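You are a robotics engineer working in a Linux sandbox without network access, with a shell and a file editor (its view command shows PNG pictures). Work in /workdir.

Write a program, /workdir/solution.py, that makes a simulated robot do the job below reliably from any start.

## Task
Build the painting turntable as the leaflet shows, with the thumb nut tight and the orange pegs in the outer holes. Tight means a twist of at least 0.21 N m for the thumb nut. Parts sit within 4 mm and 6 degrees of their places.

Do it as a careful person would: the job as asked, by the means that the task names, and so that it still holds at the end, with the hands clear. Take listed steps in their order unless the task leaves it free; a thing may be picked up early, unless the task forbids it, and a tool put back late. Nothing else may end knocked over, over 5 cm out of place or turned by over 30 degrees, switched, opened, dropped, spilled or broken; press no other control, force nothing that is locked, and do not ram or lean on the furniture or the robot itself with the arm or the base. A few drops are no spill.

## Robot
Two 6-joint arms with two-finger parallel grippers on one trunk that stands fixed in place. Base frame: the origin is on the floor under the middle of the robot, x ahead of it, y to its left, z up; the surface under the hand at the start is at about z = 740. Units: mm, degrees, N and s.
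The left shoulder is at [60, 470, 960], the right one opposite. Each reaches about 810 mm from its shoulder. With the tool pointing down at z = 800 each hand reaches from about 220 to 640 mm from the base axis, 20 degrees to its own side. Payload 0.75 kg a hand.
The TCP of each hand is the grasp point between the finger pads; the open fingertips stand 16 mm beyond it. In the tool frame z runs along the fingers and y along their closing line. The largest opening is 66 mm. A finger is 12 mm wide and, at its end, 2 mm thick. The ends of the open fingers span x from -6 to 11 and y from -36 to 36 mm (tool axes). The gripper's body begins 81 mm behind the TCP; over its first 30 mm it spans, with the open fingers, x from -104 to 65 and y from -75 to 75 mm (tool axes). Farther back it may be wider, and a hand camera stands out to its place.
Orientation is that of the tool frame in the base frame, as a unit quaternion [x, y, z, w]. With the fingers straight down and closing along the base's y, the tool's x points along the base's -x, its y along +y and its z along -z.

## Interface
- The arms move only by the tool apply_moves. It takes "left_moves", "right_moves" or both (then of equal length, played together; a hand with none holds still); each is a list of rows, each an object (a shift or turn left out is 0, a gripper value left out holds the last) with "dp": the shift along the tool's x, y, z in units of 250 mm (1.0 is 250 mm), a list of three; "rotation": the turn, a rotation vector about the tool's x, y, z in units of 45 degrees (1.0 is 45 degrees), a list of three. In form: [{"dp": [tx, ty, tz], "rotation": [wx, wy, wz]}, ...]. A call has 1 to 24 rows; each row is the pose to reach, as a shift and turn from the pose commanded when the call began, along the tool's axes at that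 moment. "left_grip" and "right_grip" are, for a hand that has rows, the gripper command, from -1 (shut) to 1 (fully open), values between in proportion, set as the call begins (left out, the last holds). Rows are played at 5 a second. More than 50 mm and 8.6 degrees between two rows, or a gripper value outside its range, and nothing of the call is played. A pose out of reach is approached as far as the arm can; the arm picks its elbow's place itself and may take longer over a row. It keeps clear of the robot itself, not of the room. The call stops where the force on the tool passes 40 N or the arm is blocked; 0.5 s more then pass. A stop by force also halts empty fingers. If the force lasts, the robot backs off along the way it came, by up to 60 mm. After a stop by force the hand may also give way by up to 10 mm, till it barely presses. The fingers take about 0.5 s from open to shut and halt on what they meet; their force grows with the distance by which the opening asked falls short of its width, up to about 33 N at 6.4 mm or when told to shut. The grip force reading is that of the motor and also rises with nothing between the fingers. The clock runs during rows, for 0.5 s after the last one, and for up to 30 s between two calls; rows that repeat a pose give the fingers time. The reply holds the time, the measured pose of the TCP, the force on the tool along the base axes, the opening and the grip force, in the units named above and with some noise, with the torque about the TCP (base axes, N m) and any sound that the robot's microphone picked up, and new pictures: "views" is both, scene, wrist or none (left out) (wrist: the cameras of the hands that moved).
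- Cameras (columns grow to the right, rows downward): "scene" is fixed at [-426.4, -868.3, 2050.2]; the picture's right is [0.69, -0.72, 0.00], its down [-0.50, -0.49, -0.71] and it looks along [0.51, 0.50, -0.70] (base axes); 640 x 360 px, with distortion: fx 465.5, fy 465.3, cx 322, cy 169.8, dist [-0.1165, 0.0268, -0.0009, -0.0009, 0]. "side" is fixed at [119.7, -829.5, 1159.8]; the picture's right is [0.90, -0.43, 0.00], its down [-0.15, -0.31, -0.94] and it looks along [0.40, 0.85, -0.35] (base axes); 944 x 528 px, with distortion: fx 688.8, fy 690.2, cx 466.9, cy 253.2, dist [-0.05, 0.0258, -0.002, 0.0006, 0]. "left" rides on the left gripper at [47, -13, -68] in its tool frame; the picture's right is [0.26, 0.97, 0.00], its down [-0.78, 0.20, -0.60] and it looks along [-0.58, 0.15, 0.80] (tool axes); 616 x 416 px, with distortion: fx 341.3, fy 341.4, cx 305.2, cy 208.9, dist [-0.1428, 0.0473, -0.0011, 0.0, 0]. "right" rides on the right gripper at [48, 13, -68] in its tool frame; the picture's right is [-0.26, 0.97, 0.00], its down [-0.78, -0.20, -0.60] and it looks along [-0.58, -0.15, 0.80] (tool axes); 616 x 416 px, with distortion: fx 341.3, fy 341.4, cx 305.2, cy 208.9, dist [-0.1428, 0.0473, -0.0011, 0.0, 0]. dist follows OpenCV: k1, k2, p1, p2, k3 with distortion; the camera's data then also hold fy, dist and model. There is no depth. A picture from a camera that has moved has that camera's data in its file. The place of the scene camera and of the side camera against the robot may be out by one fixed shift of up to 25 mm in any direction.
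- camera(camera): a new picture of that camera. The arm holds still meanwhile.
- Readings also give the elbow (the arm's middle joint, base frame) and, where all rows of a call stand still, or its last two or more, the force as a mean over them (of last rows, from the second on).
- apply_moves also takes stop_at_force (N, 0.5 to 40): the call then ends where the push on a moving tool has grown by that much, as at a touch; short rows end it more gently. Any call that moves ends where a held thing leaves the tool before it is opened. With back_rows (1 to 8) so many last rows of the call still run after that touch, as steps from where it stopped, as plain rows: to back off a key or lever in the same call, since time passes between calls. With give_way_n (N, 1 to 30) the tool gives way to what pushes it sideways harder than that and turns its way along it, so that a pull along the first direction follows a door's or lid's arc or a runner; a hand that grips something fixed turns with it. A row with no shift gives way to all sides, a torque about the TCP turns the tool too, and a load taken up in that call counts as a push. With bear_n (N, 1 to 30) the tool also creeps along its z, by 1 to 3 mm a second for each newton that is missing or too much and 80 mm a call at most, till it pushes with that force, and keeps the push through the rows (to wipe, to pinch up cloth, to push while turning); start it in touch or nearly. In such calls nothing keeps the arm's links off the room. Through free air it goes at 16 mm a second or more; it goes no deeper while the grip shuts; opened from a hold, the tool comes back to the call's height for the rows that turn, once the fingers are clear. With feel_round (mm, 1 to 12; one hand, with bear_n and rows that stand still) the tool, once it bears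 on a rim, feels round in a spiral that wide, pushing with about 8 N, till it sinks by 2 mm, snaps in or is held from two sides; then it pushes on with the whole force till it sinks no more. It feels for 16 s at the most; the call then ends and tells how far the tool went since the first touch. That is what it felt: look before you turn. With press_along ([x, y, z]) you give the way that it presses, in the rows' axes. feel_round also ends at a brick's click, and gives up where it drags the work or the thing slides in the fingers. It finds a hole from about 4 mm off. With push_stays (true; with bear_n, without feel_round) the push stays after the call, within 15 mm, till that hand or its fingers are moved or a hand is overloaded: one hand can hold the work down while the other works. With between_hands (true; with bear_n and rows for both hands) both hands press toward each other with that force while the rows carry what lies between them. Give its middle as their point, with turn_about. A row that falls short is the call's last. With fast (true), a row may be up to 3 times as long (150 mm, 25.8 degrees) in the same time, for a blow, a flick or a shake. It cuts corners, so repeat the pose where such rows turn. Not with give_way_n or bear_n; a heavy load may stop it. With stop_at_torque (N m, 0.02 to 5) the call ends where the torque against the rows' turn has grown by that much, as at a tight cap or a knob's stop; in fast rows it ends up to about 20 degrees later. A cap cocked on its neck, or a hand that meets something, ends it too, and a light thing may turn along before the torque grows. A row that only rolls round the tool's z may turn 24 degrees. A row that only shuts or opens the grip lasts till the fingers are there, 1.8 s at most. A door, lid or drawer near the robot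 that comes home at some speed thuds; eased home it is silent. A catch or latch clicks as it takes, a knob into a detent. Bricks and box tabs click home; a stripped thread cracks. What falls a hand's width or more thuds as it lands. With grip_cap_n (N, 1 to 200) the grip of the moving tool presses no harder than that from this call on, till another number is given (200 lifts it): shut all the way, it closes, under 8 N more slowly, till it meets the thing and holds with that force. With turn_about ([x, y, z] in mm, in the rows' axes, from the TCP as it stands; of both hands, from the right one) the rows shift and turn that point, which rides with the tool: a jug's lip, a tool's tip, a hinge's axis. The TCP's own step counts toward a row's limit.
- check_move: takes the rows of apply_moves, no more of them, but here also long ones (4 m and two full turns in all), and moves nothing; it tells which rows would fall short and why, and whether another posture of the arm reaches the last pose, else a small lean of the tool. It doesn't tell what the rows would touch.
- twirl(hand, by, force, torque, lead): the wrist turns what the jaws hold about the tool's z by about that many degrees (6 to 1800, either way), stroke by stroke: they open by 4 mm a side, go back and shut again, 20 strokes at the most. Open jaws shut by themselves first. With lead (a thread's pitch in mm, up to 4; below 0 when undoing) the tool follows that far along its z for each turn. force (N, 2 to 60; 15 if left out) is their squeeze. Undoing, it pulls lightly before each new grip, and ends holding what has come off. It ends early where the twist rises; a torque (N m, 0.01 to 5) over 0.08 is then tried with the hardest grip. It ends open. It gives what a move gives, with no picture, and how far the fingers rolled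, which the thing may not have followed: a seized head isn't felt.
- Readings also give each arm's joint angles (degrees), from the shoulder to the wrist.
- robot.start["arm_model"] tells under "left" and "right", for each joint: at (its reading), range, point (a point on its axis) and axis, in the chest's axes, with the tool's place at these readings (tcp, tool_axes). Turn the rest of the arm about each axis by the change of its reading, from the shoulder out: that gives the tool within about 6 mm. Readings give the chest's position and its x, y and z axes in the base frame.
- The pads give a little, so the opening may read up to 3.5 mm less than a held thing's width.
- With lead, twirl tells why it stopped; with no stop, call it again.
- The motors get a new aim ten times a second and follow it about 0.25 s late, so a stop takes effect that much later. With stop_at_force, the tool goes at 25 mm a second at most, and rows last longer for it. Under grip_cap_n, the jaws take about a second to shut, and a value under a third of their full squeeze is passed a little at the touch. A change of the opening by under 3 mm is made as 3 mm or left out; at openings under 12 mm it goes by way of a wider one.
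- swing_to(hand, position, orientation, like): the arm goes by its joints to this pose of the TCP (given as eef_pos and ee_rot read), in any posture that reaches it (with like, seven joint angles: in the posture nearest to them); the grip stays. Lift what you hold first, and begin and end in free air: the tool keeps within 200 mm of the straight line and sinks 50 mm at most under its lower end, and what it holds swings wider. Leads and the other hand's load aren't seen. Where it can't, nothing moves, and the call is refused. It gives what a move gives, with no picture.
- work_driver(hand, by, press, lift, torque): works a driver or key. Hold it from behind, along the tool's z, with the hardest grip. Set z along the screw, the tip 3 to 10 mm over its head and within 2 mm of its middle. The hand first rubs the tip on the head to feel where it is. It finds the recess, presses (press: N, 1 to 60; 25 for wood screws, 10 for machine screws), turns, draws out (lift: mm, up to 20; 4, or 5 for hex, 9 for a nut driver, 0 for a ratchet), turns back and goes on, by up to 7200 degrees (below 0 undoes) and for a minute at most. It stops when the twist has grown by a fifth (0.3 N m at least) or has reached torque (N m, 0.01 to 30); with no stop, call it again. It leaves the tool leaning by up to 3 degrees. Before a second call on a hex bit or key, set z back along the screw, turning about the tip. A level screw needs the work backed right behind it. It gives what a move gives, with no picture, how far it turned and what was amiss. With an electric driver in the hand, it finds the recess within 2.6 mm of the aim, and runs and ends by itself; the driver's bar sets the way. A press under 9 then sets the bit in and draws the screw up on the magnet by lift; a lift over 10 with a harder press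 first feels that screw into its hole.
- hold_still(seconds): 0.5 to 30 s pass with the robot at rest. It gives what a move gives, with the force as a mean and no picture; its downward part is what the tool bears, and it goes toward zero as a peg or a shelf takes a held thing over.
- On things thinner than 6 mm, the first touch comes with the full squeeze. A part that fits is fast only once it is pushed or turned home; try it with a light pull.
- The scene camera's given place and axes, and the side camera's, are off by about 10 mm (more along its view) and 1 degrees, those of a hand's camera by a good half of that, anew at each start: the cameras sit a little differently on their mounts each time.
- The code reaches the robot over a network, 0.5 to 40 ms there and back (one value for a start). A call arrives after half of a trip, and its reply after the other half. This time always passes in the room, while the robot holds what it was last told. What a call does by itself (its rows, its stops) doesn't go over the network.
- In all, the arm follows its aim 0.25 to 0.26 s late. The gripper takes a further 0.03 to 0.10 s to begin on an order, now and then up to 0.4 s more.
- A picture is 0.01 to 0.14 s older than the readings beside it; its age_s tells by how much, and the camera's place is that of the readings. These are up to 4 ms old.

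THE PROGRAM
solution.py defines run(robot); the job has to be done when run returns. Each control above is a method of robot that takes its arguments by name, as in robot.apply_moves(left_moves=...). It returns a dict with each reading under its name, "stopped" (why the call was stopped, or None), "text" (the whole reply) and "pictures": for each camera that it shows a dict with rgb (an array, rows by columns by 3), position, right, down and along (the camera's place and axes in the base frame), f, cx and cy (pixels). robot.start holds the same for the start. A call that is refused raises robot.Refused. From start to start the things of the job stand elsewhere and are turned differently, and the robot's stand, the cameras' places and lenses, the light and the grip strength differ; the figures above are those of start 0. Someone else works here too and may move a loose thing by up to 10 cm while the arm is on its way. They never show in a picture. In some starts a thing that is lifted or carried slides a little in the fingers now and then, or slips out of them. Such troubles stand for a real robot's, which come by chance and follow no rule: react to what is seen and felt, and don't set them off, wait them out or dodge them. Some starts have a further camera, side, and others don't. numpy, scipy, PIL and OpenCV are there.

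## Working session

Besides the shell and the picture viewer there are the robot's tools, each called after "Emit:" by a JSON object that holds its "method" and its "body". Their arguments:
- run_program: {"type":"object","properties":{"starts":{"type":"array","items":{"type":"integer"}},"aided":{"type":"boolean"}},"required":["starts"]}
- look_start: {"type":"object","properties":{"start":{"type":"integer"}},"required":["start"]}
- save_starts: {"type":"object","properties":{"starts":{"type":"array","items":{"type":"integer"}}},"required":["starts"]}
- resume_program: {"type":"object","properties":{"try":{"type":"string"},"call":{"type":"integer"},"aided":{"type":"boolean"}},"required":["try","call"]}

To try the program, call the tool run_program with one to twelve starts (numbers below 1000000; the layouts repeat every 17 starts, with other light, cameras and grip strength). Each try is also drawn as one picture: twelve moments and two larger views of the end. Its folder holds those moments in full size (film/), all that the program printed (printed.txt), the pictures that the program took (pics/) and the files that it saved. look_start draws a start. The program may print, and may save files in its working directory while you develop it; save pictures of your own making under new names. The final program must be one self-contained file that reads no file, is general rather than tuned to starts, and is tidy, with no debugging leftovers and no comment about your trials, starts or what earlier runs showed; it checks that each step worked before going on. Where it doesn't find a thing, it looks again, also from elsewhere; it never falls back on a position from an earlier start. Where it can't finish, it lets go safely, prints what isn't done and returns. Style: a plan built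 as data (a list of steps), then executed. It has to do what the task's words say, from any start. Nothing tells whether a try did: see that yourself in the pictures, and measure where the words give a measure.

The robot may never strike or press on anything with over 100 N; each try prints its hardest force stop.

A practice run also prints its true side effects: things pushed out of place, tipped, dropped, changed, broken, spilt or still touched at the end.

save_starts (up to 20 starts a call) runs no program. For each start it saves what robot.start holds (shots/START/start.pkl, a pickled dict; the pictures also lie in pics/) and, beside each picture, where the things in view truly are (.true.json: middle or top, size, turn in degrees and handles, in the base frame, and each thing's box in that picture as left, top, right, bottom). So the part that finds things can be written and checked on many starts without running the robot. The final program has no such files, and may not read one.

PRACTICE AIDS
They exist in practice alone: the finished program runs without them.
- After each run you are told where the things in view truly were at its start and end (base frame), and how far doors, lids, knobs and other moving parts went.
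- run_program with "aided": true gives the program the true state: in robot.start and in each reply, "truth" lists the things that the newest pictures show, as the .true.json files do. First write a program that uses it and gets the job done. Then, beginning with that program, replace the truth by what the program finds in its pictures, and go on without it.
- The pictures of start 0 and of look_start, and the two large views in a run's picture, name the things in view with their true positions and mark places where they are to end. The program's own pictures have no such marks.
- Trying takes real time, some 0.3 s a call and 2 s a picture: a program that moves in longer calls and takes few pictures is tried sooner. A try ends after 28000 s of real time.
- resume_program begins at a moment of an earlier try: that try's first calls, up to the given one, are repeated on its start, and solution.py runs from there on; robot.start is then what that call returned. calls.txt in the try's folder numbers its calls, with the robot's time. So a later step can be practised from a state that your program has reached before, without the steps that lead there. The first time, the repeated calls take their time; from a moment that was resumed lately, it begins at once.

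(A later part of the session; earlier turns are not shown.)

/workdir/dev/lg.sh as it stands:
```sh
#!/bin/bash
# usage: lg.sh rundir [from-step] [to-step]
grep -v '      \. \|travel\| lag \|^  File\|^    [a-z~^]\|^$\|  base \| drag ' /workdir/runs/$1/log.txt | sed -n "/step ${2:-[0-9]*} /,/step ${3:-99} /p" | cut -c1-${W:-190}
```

View /workdir/tmp/a.png

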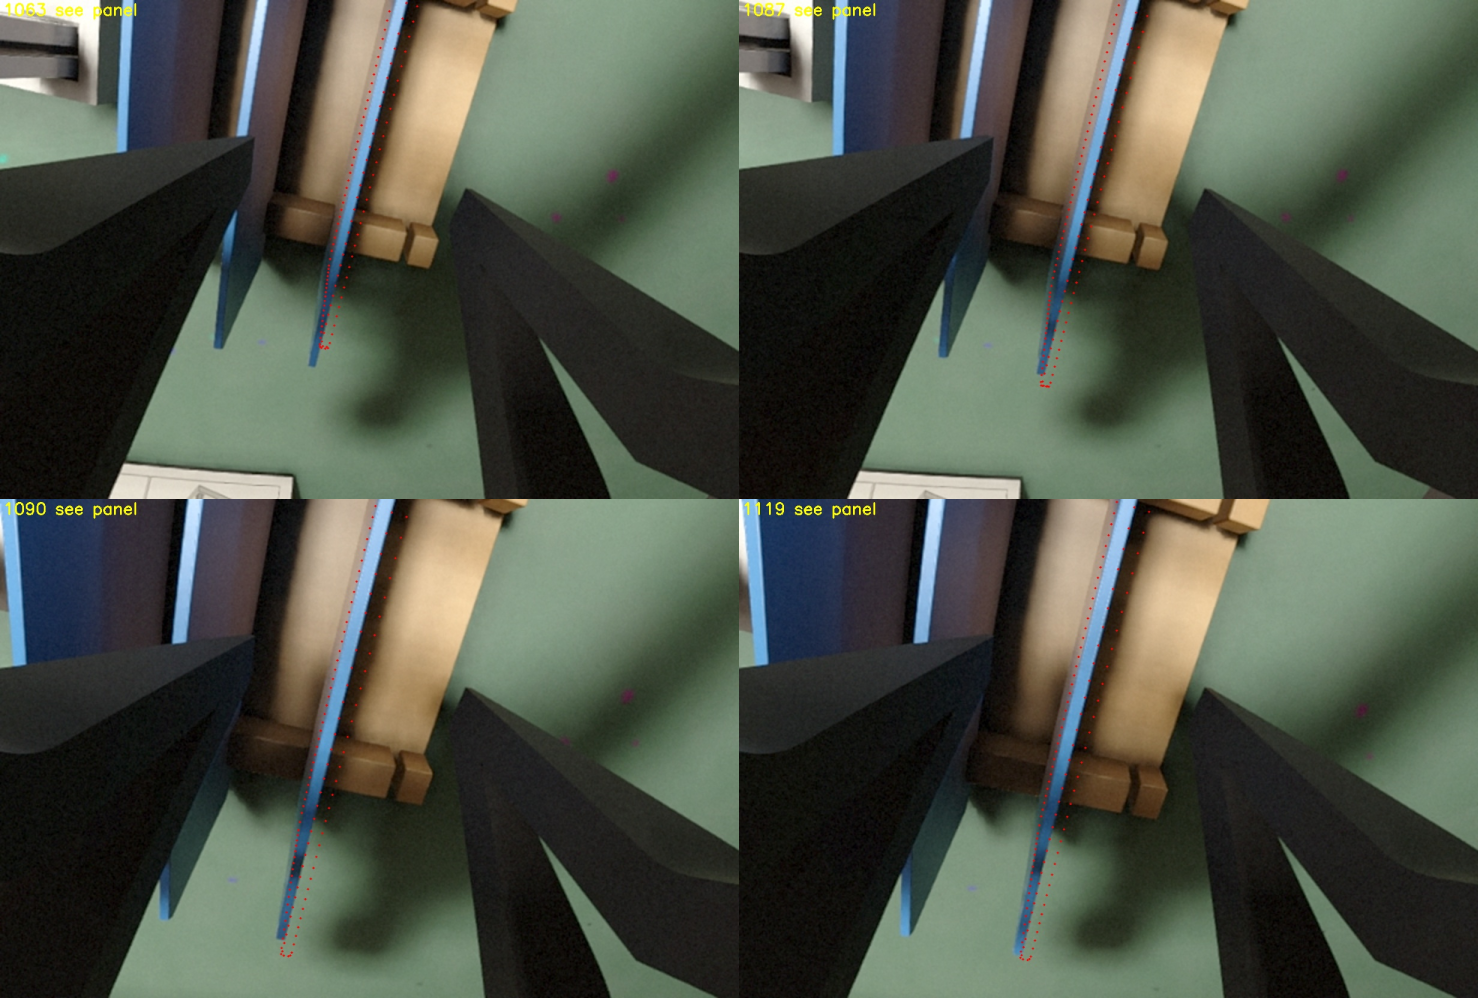

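```bash
cd /workdir && W=190 dev/lg.sh 053_start38 19 20 | grep -v "grasp\|  see \|shut\|cross"; W=190 dev/lg.sh 053_start38 22 23 | grep -v "grasp\|  see \|shut\|cross"; grep "^ *[0-9]* calibrated" runs/053_start38/log.txt | cut -c1-130
```

```text
 741 === step 19 fit post 1 wall 1523 cpu 223
 745   work [(324.3 18.6 767.1 y-2.3 l0.0) m0.83 s0.77 t1.00] was (324.2 18.0 767.1 y-2.3 l0.0)
 758   load post [(450.0 338.5 777.7 y89.6 l1.5) m0.90 s0.72 t1.00] change [-1.03  0.32  0.23  0.34 -0.86  0.2 ] or 0.90 [-0.7  0.3 -0.2  0.3 -0.8  0.2] width 19.50
 763   watch (267.2 -126.4 906.0 y-146.7 l145.1) 26.38 22
 765   host right base [(324.9 18.5 767.4 y-2.2 l0.0) m0.88 s0.25 t1.00] change [ 0.61 -0.01  0.2   0.01  0.04  0.05]
 765   host left base [(320.3 14.6 767.1 y-2.3 l0.0) m0.00 s0.00 t0.00] change [-4. -4.  0.  0.  0. -0.]
 765   load post [(420.1 -82.8 779.1 y-92.6 l1.3) m0.63 s0.86 t1.00] change [-0.3   0.08  0.49 -0.26 -0.02  0.09] or 0.64 [ 1.  -0.1 -1.  -0.6  0.9 -0.2] width 19.50
 769   above [[-0.4, -0.2, 22.4]]
 772   load post [(421.1 -87.3 766.2 y-92.2 l0.5) m0.62 s0.82 t0.99] change [-0.29 -0.01  0.18  0.12  1.1  -0.01] or 0.72 [ 1.2 -0.3 -1.5 -0.3  1.8 -0.4] width 19.50
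 772   entered to 15.11 of 16.00 (2.0 0.9 15.1 y0.1 l0.5) [-0.01  0.6   5.96]
 776   host right base [(325.5 18.2 767.2 y-2.3 l0.0) m0.90 s0.25 t1.00] change [ 1.   -0.49 -0.03  0.01  0.04 -0.08]
 776   host left base [(320.3 14.6 767.1 y-2.3 l0.0) m0.00 s0.00 t0.00] change [-4. -4.  0.  0.  0. -0.]
 776   load post [(419.1 -85.1 781.3 y-91.9 l1.2) m0.63 s0.87 t0.96] change [ 0.39 -0.13 -0.53 -0.26  0.19 -0.22] or 0.63 [ 1.3 -0.3 -1.6 -0.6  1.7 -0.5] width 19.50
 779   above [[0.1, -0.2, 23.1]]
 782   load post [(421.4 -86.9 766.6 y-91.8 l0.1) m0.63 s0.82 t0.99] change [-0.09  0.03  0.08 -0.01  0.62 -0.02] or 0.78 [ 2.  -0.2 -2.2 -0.4  2.  -0.3] width 19.50
 782   entered to 15.95 of 16.00 (-2.7 1.7 15.9 y0.9 l1.3) [-0.03  0.52  6.83]
 786   host right base [(325.2 18.2 767.2 y-2.3 l0.0) m0.91 s0.25 t1.00] change [ 0.83 -0.43  0.09 -0.04  0.02 -0.01]
 786   host left base [(320.3 14.6 767.1 y-2.3 l0.0) m0.00 s0.00 t0.00] change [-4. -4.  0.  0.  0. -0.]
 786   load post [(419.0 -80.5 780.4 y-91.2 l1.4) m0.80 s0.80 t1.00] change [ 0.19 -0.06 -0.4  -0.18 -0.31 -0.16] or 0.80 [ 0.2 -0.1 -0.4 -0.2 -0.3 -0.2] width 19.50
 788   above [[0.5, -0.1, 21.8]]
 791   load post [(422.3 -87.8 765.8 y-91.5 l0.5) m0.54 s0.77 t0.69] change [-0.52  0.04  0.55  0.04  0.87 -0.33] or 0.47 [-2.6  0.1  7.1  0.2  9.8 -0.3] width 19.50
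 791   entered to 14.65 of 16.00 (1.4 2.0 14.6 y0.7 l0.5) [0.51 0.02 7.55]
 795   host right base [(325.2 18.2 767.2 y-2.3 l0.0) m0.88 s0.24 t1.00] change [ 0.76 -0.5   0.07 -0.02  0.02 -0.06]
 795   host left base [(320.3 14.6 767.1 y-2.3 l0.0) m0.00 s0.00 t0.00] change [-4. -4.  0.  0.  0. -0.]
 795   load post [(420.1 -84.7 780.5 y-91.6 l2.0) m0.77 s0.83 t1.00] change [ 0.22 -0.   -0.11 -0.24  0.95  0.12] or 0.81 [ 0.8 -0.  -0.8 -0.2  0.1  0.2] width 19.50
 799   above [[-0.2, -0.0, 21.7]]
 802   load post [(421.5 -84.5 759.3 y-92.0 l0.3) m0.76 s0.73 t0.99] change [ 0.44  0.02 -0.35 -0.07 -0.31  0.07] or 0.76 [ 0.4  0.  -0.4 -0.1 -0.3  0.1] width 19.50
 802   entered to 8.13 of 16.00 (0.3 0.4 8.1 y0.3 l0.3) [ 0.62 -0.85  1.56]
 808   load post [(421.1 -85.2 751.1 y-91.7 l0.7) m0.84 s0.71 t0.99] change [-0.3  -0.02  0.32  0.2   1.04 -0.2 ] or 0.84 [-0.3 -0.   0.3  0.2  1.1 -0.2] width 19.50
 808   lowered to 0.01 aim -6.87 (1.0 0.0 0.0 y0.5 l0.7) [-4.86  6.3   6.39]
 814 fitted post [(421.3 -88.1 750.4 y-2.1 l0.5) m0.99 s0.58 t1.00] off [ 1.2 -2.8 -0.8 -0.3 -0.4  0.1]
 814 === step 20 fit post 2 wall 1649 cpu 241
 899 === step 22 fit post 4 wall 1795 cpu 263
 904   work [(324.5 17.9 766.2 y-2.1 l0.0) m0.96 s0.91 t1.00] was (324.6 18.1 767.1 y-2.1 l0.0)
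 917   load post [(703.3 334.5 770.9 y20.6 l0.4) m0.62 s0.72 t0.25] change [-0.21 -0.11 -0.34  0.44 -0.44 -0.23] or 0.55 [ 1.8 -0.1  2.6  0.2 -7.1 -0.7] width 19.50
 923   watch (92.2 45.7 906.2 y-131.3 l144.4) 35.60 6
 925   host right base [(324.7 19.0 767.1 y-2.2 l0.1) m0.61 s0.57 t1.00] change [ 0.48  1.33  0.24  0.14  0.03 -0.11]
 925   host left base [(323.5 13.8 767.1 y-2.2 l0.0) m1.00 s0.04 t1.00] change [-0.87 -4.   -0.02 -0.01  0.   -0.05]
 925   load post [(230.7 128.4 784.3 y178.0 l1.8) m0.51 s0.93 t0.74] change [ 0.31  0.02 -0.1   0.16 -0.66  0.06] or 0.55 [ 1.6 -0.1 -2.5 -0.1  5.4 -0.8] width 19.50
 929   above [[-0.3, -0.2, 22.2]]
 932   load post [(227.8 116.8 765.3 y178.0 l0.3) m0.50 s0.87 t0.56] change [-0.01  0.02  0.16  0.12  0.12  0.19] or 0.57 [-0.9 -0.  -1.7  0.1  0.1  0.2] width 19.50
 932   entered to 14.17 of 16.00 (-0.5 0.7 14.2 y0.2 l0.3) [ 0.51  2.04 13.4 ]
 936   host right base [(324.9 17.8 767.0 y-2.3 l0.1) m0.57 s0.57 t1.00] change [ 0.74  0.17  0.07  0.03  0.08 -0.18]
 936   host left base [(323.6 14.8 767.1 y-2.1 l0.0) m1.00 s0.04 t1.00] change [-0.77 -3.01 -0.03 -0.01  0.   -0.04]
 936   load post [(227.0 118.3 786.6 y178.2 l1.1) m0.45 s0.91 t0.72] change [ 0.77 -0.14 -0.96 -0.13 -0.26 -0.38] or 0.65 [ 2.  -0.2 -4.5 -0.4  2.4 -0.9] width 19.50
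 938   above [[0.1, 0.1, 22.3]]
 941   load post [(226.3 118.2 768.1 y179.0 l1.2) m0.62 s0.90 t0.79] change [-0.25 -0.02 -0.16  0.04 -0.71 -0.52] or 0.63 [-0.3  0.   0.   0.  -0.5 -0.6] width 19.50
 941   entered to 17.00 of 16.00 (0.5 0.9 17.0 y1.2 l1.2) [ 0.99  2.53 18.71]
 945   host right base [(325.3 19.0 767.4 y-2.2 l0.1) m0.65 s0.57 t1.00] change [ 1.06  1.31  0.41  0.12 -0.06 -0.13]
 945   host left base [(323.2 13.9 767.0 y-2.1 l0.0) m0.83 s0.03 t1.00] change [-1.19 -4.03 -0.1  -0.    0.   -0.02]
 945   load post [(221.8 119.2 786.5 y179.2 l1.8) m0.75 s0.92 t0.97] change [-1.9   0.12  1.81 -0.04 -0.73 -0.07] or 0.77 [-2.   0.2  2.  -0.  -0.5 -0.2] width 19.50
 949   above [[-0.3, -0.0, 21.8]]
 952   load post [(229.0 122.3 758.9 y178.2 l0.8) m0.66 s0.80 t0.85] change [-0.12 -0.03 -0.1  -0.02 -0.66  0.31] or 0.66 [-0.1  0.3  1.4  0.5  2.5 -0.2] width 19.50
 952   entered to 7.80 of 16.00 (-0.6 -1.9 7.8 y0.3 l0.8) [0.8  0.16 1.76]
 958   load post [(229.2 122.1 751.5 y178.4 l0.5) m0.62 s0.78 t0.83] change [-0.25 -0.03  0.23  0.22 -0.05  0.13] or 0.68 [-0.6  0.4  1.6  0.5  2.2 -0.3] width 19.50
 958   lowered to 0.39 aim -7.20 (-0.9 -1.7 0.4 y0.5 l0.5) [ 0.09  4.77 16.86]
 964 fitted post [(228.3 122.5 751.4 y-2.0 l0.4) m0.99 s0.60 t1.00] off [ 0.1  0.9  0.2  0.4 -0.   0.1]
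 964 === step 23 fit panel 1 wall 1921 cpu 283
  17 calibrated right (554.2 24.1 767.9 y0.4 l0.0) [-0.08 -0.07  0.11  1.53  0.66 -1.04] [0.21 0.43 0.26 0.59 0.61 0.39 0.28]
  41 calibrated left (561.4 15.6 767.4 y-0.5 l0.0) [ 0.5  -0.11  0.31 -2.77 -1.71 -0.69] [0.39 0.37 0.26 0.59 0.64 0.42 0.34 0.21 
 155 calibrated right (325.0 18.7 767.0 y-2.3 l0.0) [-0.93 -0.08  0.09  1.51  0.65 -1.11] [0.45 0.46 0.28 0.51 0.72 0.5  0.29 0.5 
 166 calibrated left (324.3 18.3 767.1 y-2.2 l0.0) [ 0.45 -0.1   0.32 -2.78 -1.71 -0.69] [0.47 0.59 0.38 0.54 0.57 0.56 0.35 0.59 
```

```bash
cd /workdir && wc -l src/*.py && cat dev/cfg.json && cat build.py && cat src/a_geometry.py src/b_arm.py
```

```text
   105 src/a_geometry.py
   201 src/b_arm.py
   296 src/c_shapes.py
   257 src/d_picture.py
   127 src/e_calibration.py
   236 src/f_finding.py
   327 src/g_handling.py
   252 src/h_building.py
   424 src/i_fitting.py
    46 src/j_plan.py
  2271 total
{"state":"/workdir/runs/053_start49/state_12_558.pkl","script":"/workdir/tmp/nut1.py"}
import glob,sys,re
src=''.join(open(f).read() for f in sorted(glob.glob('/workdir/src/[a-z]_*.py')))
open('/workdir/dev/sol.py','w').write(src+'\n\n'+open('/workdir/dev/hooks.py').read())
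clean=''.join(l for l in src.splitlines(True) if not l.rstrip().endswith('# dbg'))
open('/workdir/dev/final.py','w').write(clean)
if 'final' in sys.argv: open('/workdir/solution.py','w').write(clean)
"""Builds the painting turntable with two arms and their hand cameras.

The hands first calibrate themselves on the white base. The base is then drawn
into the reach of both arms, each part is found, taken, measured in the hand and
set in its place in the leaflet's order, and every step is checked by sight or feel.
Lengths are in mm, angles in degrees and poses are 4 x 4 matrices.
"""
import itertools
from dataclasses import dataclass
from functools import lru_cache

import cv2
import numpy as np
from scipy.spatial import ConvexHull
from scipy.spatial.transform import Rotation

TABLE = 740.0
UP = np.array([0.0, 0.0, 1.0])
norm = np.linalg.norm
inv = np.linalg.inv


class Trouble(Exception):
    """A step has not worked."""


# ---------------------------------------------------------------- geometry

def shift(x=0.0, y=0.0, z=0.0):
    pose = np.eye(4)
    pose[:3, 3] = x, y, z
    return pose


def turn(axis, degrees):
    """A turn about the x, y or z axis."""
    i, j = {'x': (1, 2), 'y': (2, 0), 'z': (0, 1)}[axis]
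    c, s = np.cos(np.radians(degrees)), np.sin(np.radians(degrees))
    pose = np.eye(4)
    pose[i, i], pose[i, j], pose[j, i], pose[j, j] = c, -s, s, c
    return pose


def motion(step):
    """The pose of a shift and a rotation vector, six numbers."""
    pose = shift(*step[:3])
    pose[:3, :3] = cv2.Rodrigues(np.radians(np.asarray(step[3:6], float)))[0]
    return pose


def step_of(pose):
    """The inverse of motion."""
    return np.r_[pose[:3, 3], Rotation.from_matrix(pose[:3, :3]).as_rotvec(degrees=True)]


def put(pose, points):
    return np.asarray(points, float) @ pose[:3, :3].T + pose[:3, 3]


def at(pose):
    return pose[:3, 3]


def unit(vectors):
    vectors = np.asarray(vectors, float)
    return vectors / np.maximum(norm(vectors, axis=-1, keepdims=True), 1e-9)


def bearing_of(vector):
    return np.degrees(np.arctan2(vector[1], vector[0]))


def yaw_of(pose):
    return bearing_of(pose[:3, 0])


def lean_of(pose):
    return np.degrees(np.arccos(np.clip(pose[2, 2], -1, 1)))


def wrap(degrees, period=360.0):
    return (degrees + period / 2) % period - period / 2


def lifted(pose, height):
    return shift(z=height) @ pose


def level(pose, height):
    """The same place and turn, upright at this height."""
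    return shift(*pose[:2, 3], height) @ turn('z', yaw_of(pose))


def between(start, end, share):
    """The pose that lies this share of the straight way from start to end."""
    return start @ motion(step_of(inv(start) @ end) * share)


def spread(half, step):
    """Values from -half to half, through 0, about a step apart."""
    count = int(np.ceil(half / step - 1e-9))
    return np.linspace(-half, half, 2 * count + 1)


DOWN = turn('y', 180)


# ---------------------------------------------------------------- the arms

UPPER_ARM = np.array([59.55, 0.0, 300.0])
FOREARM, HAND = 300.0, 199.75
JOINT_LOW = np.array([-170.0, -95.0, 29.0, -162.0, 16.0, -169.0])
JOINT_HIGH = np.array([170.0, 68.6, 168.0, 162.0, 120.0, 169.0])
SLACK = np.array([1.0, 0.2, 1.0, 1.0, 1.0, 1.0])
STIFFNESS = np.array([0.75, 4.6, 4.0, 0.25, 1.5, 0.15])    # N m per degree
FRICTION = np.array([0.12, 0.7, 0.25, 0.05, 0.1, 0.1])    # degrees that a joint trails
SAG = np.array([0.0, 0.2, 0.0, 0.0, 0.0, 0.0])
RUN_UP = np.array([0.5, 1.6, 1.0, 0.8, 0.8, 0.8])
TIP = np.array([3.2, 0.0, 16.0])
WIDEST = 66.0


class Arm:
    """One arm: its kinematics, its calibration and its moves.

    Joint angles are kept as the motors read them; poses are true ones, that is
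    with the calibrated offsets of the joints and of the arm's footing applied.
    """

    def __init__(self, robot, side):
        self.robot, self.side = robot, side
        start = robot.start
        self.shoulder = np.add(start['chest position'], start['arm_model'][side]['point'][1])
        self.sign = 1 if side == 'left' else -1
        self.offsets, self.footing = np.zeros(6), np.eye(4)
        self.bias = -SAG
        self.white = np.full(3, 190.0)
        self.read(start)
        self.start_afresh()
        self.load = self.station = None
        self.free_height = TABLE
        self.mount = inv(self.chain(self.joints)[-1]) @ camera_pose(start['pictures'][side])

    def start_afresh(self):
        self.command, self.goal = self.joints.copy(), self.joints.copy()
        self.heading = np.zeros(6)

    def chain(self, joints):
        """The frames of the shoulder, the elbow, the wrist and the tool."""
        shoulder = shift(*self.shoulder) @ turn('z', joints[0]) @ turn('y', joints[1])
        elbow = shoulder @ shift(*UPPER_ARM) @ turn('y', joints[2])
        wrist = elbow @ shift(z=FOREARM) @ turn('z', joints[3]) @ turn('y', joints[4])
        return shoulder, elbow, wrist, wrist @ shift(z=HAND) @ turn('z', joints[5])

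    def solve(self, pose):
        """The joint angles of a tool pose, elbow up; None where it is too far."""
        wrist = at(pose) - pose[:3, 2] * HAND - self.shoulder
        upper, crook = norm(UPPER_ARM), np.arctan2(UPPER_ARM[0], UPPER_ARM[2])
        cosine = (wrist @ wrist - upper ** 2 - FOREARM ** 2) / (2 * upper * FOREARM)
        if cosine > 1:
            return None
        bend = np.arccos(cosine)
        rise = np.arctan2(norm(wrist[:2]), wrist[2])
        rise -= np.arctan2(FOREARM * np.sin(bend), upper + FOREARM * np.cos(bend))
        waist = bearing_of(wrist)
        rest = (turn('z', waist) @ turn('y', np.degrees(rise + bend))).T @ pose
        return np.array([waist, np.degrees(rise - crook), np.degrees(bend + crook),
                         bearing_of(rest[:2, 2]), lean_of(rest),
                         bearing_of([-rest[2, 0], rest[2, 1]])])

    def pose_at(self, joints):
        return self.footing @ self.chain(joints + self.offsets)[-1]

    def joints_for(self, pose, slack=0.0):
        """The motor angles of a true pose; None outside the working range."""
        joints = self.solve(inv(self.footing) @ pose)
        if joints is None:
            return None
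        joints = joints - self.offsets
        inside = np.all(joints >= JOINT_LOW - slack * SLACK) and np.all(joints <= JOINT_HIGH + slack * SLACK)
        return joints if inside else None

    @property
    def pose(self):
        return self.pose_at(self.joints)

    @property
    def hand(self):
        return hand_shape(round(self.width))

    def read(self, reply):
        pose = shift(*reply[self.side + '_eef_pos'])
        pose[:3, :3] = Rotation.from_quat(reply[self.side + '_ee_rot']).as_matrix()
        self.joints = self.solve(pose)
        self.width = reply[self.side + '_gripper_width']
        self.force = np.array(reply.get(self.side + '_mean force', reply[self.side + '_force']))
        self.reply = reply

    def play(self, commands, **options):
        """Sends joint commands as rows of tool poses."""
        for first in range(0, len(commands), 24):
            part = commands[first:first + 24]
            back = inv(self.chain(self.command)[-1])
            steps = [step_of(back @ self.chain(joints)[-1]) for joints in part]
            rows = [{'dp': list(s[:3] / 250), 'rotation': list(s[3:] / 45)} for s in steps]
            self.read(self.robot.apply_moves(**{self.side + '_moves': rows}, **options))
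            self.command = part[-1]
            if self.reply['stopped'] or any('out of reach' in key for key in self.reply):
                self.start_afresh()
                raise Trouble('the %s arm was stopped' % self.side)

    def rows_to(self, start, end, pace):
        """Joint commands from start to end, no more than pace mm apart."""
        for count in itertools.count(1):
            rows = np.linspace(start, end, count + 1)
            poses = [self.chain(joints)[-1] for joints in rows]
            steps = np.array([step_of(inv(a) @ b) for a, b in zip(poses, poses[1:])])
            if (norm(steps[:, :3], axis=1).max() <= pace
                    and norm(steps[:, 3:], axis=1).max() <= min(8.0, pace / 4)):
                return list(rows[1:])

    def aim(self, goal, noticed):
        """The command for a goal: it leads each joint by what that joint trails."""
        self.heading = np.where(np.abs(goal - self.goal) > noticed, np.sign(goal - self.goal), self.heading)
        self.goal = goal
        return goal + self.bias + self.heading * FRICTION

    def follow(self, waypoints, paces):
        rows = [self.command]
        for joints, pace in zip(waypoints, paces):
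            rows += self.rows_to(rows[-1], self.aim(joints, 0.25), pace)
            rows.append(rows[-1])
        self.play(rows[1:])
        likely = self.joints - SAG + self.heading * FRICTION
        note('  lag', self.side, (at(self.pose_at(likely)) - at(self.pose_at(self.command))).round(1))  # dbg
        if norm(at(self.pose_at(likely)) - at(self.pose_at(self.command))) > 9:    # the robot has eased its aim
            self.command, self.bias = likely, -SAG

    def needed(self, pose):
        joints = self.joints_for(pose, slack=1.5)
        if joints is None:
            raise Trouble('a place is out of the reach of the %s arm' % self.side)
        return joints

    def yielding(self, force):
        """How far the commands must lead the soft joints to push with this force."""
        levers = [(at(self.pose_at(self.joints + 0.1 * nudge)) - at(self.pose)) / np.radians(0.1)
                  for nudge in np.eye(6)]
        return np.array(levers) @ force / 1000 / STIFFNESS

    def steer(self, pose, learn=0.0, force=(0, 0, 0), pace=6.0):
        """A short straight move, with a push on top; a share of its miss is made up from then on."""
        command = self.aim(self.needed(pose), 0.05) + self.yielding(force)
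        self.play(self.rows_to(self.command, command, pace), give_way_n=30)
        self.bias = self.bias + learn * (self.goal - self.joints)
        trace(self, pose, learn, force)  # dbg

    def peck(self, pose, clear=0.0, learn=0.0):
        """Comes straight down on a pose, after a run-up that is done clear mm above it.

        The joints stick and slip on small corrections, but trail alike after like moves.
        """
        heights = np.linspace(clear + 10, 0, int(np.ceil(clear / 5)) + 3)
        path = [self.needed(lifted(pose, height)) for height in heights]
        self.goal, self.heading = path[-1], np.where(path[-1] - path[-2] < -0.015, -1.0, 1.0)
        back = 0.4 * (path[0] - path[1]) - self.heading * RUN_UP
        rows = [joints + self.bias + self.heading * FRICTION
                for joints in [path[0] + back] * 2 + [path[0] + back / 2] + path]
        self.play(self.rows_to(self.command, rows[0], 12.0) + rows[1:], give_way_n=30)
        self.bias = self.bias + learn * (self.goal - self.joints)
        trace(self, pose, learn, 0)  # dbg

    def sink(self, pose, heights):
        """Goes straight on through these heights above a pose, with no new aim."""
        path = np.array([self.needed(lifted(pose, height)) for height in heights])
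        self.play(list(self.command + path[1:] - path[0]), give_way_n=30)
        self.goal = path[-1]
        trace(self, lifted(pose, heights[-1]), 0, 0)  # dbg

    def roll(self, angle):
        """Turns the wrist alone; returns the twist that it then meets, in N m."""
        self.play(self.rows_to(self.command, self.command + angle * np.eye(6)[5], 32.0), give_way_n=30)
        self.goal[5] = self.joints[5]
        return (self.reply[self.side + '_ft_torque'][2] + STIFFNESS[5] * (self.command - self.joints)[5]) / 2

    def relax(self):
        """Stops pushing."""
        self.goal, self.heading = self.joints.copy(), np.zeros(6)
        self.steer(self.pose, pace=8.0)

    def miss(self, pose, point=TIP):
        return put(self.pose, point) - put(pose, point)

    def settle(self, pose, within=0.6, point=TIP):
        """Pecks until a point that rides with the tool comes down near enough its place."""
        for number, learn in enumerate([0.9, 0.6, 0.5] + [0.35] * 7):
            self.peck(pose, learn=learn)
            if number and norm(self.miss(pose, point) * (1, 1, 0.25), axis=-1).max() < within + max(0, number - 3) / 8:
                break

    def grip(self, width):
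        self.play([self.command] * 3, **{self.side + '_grip': float(np.clip(2 * width / WIDEST - 1, -1, 1))})

    def look(self):
        self.play([self.command], views='wrist')
        return Picture(self)
```

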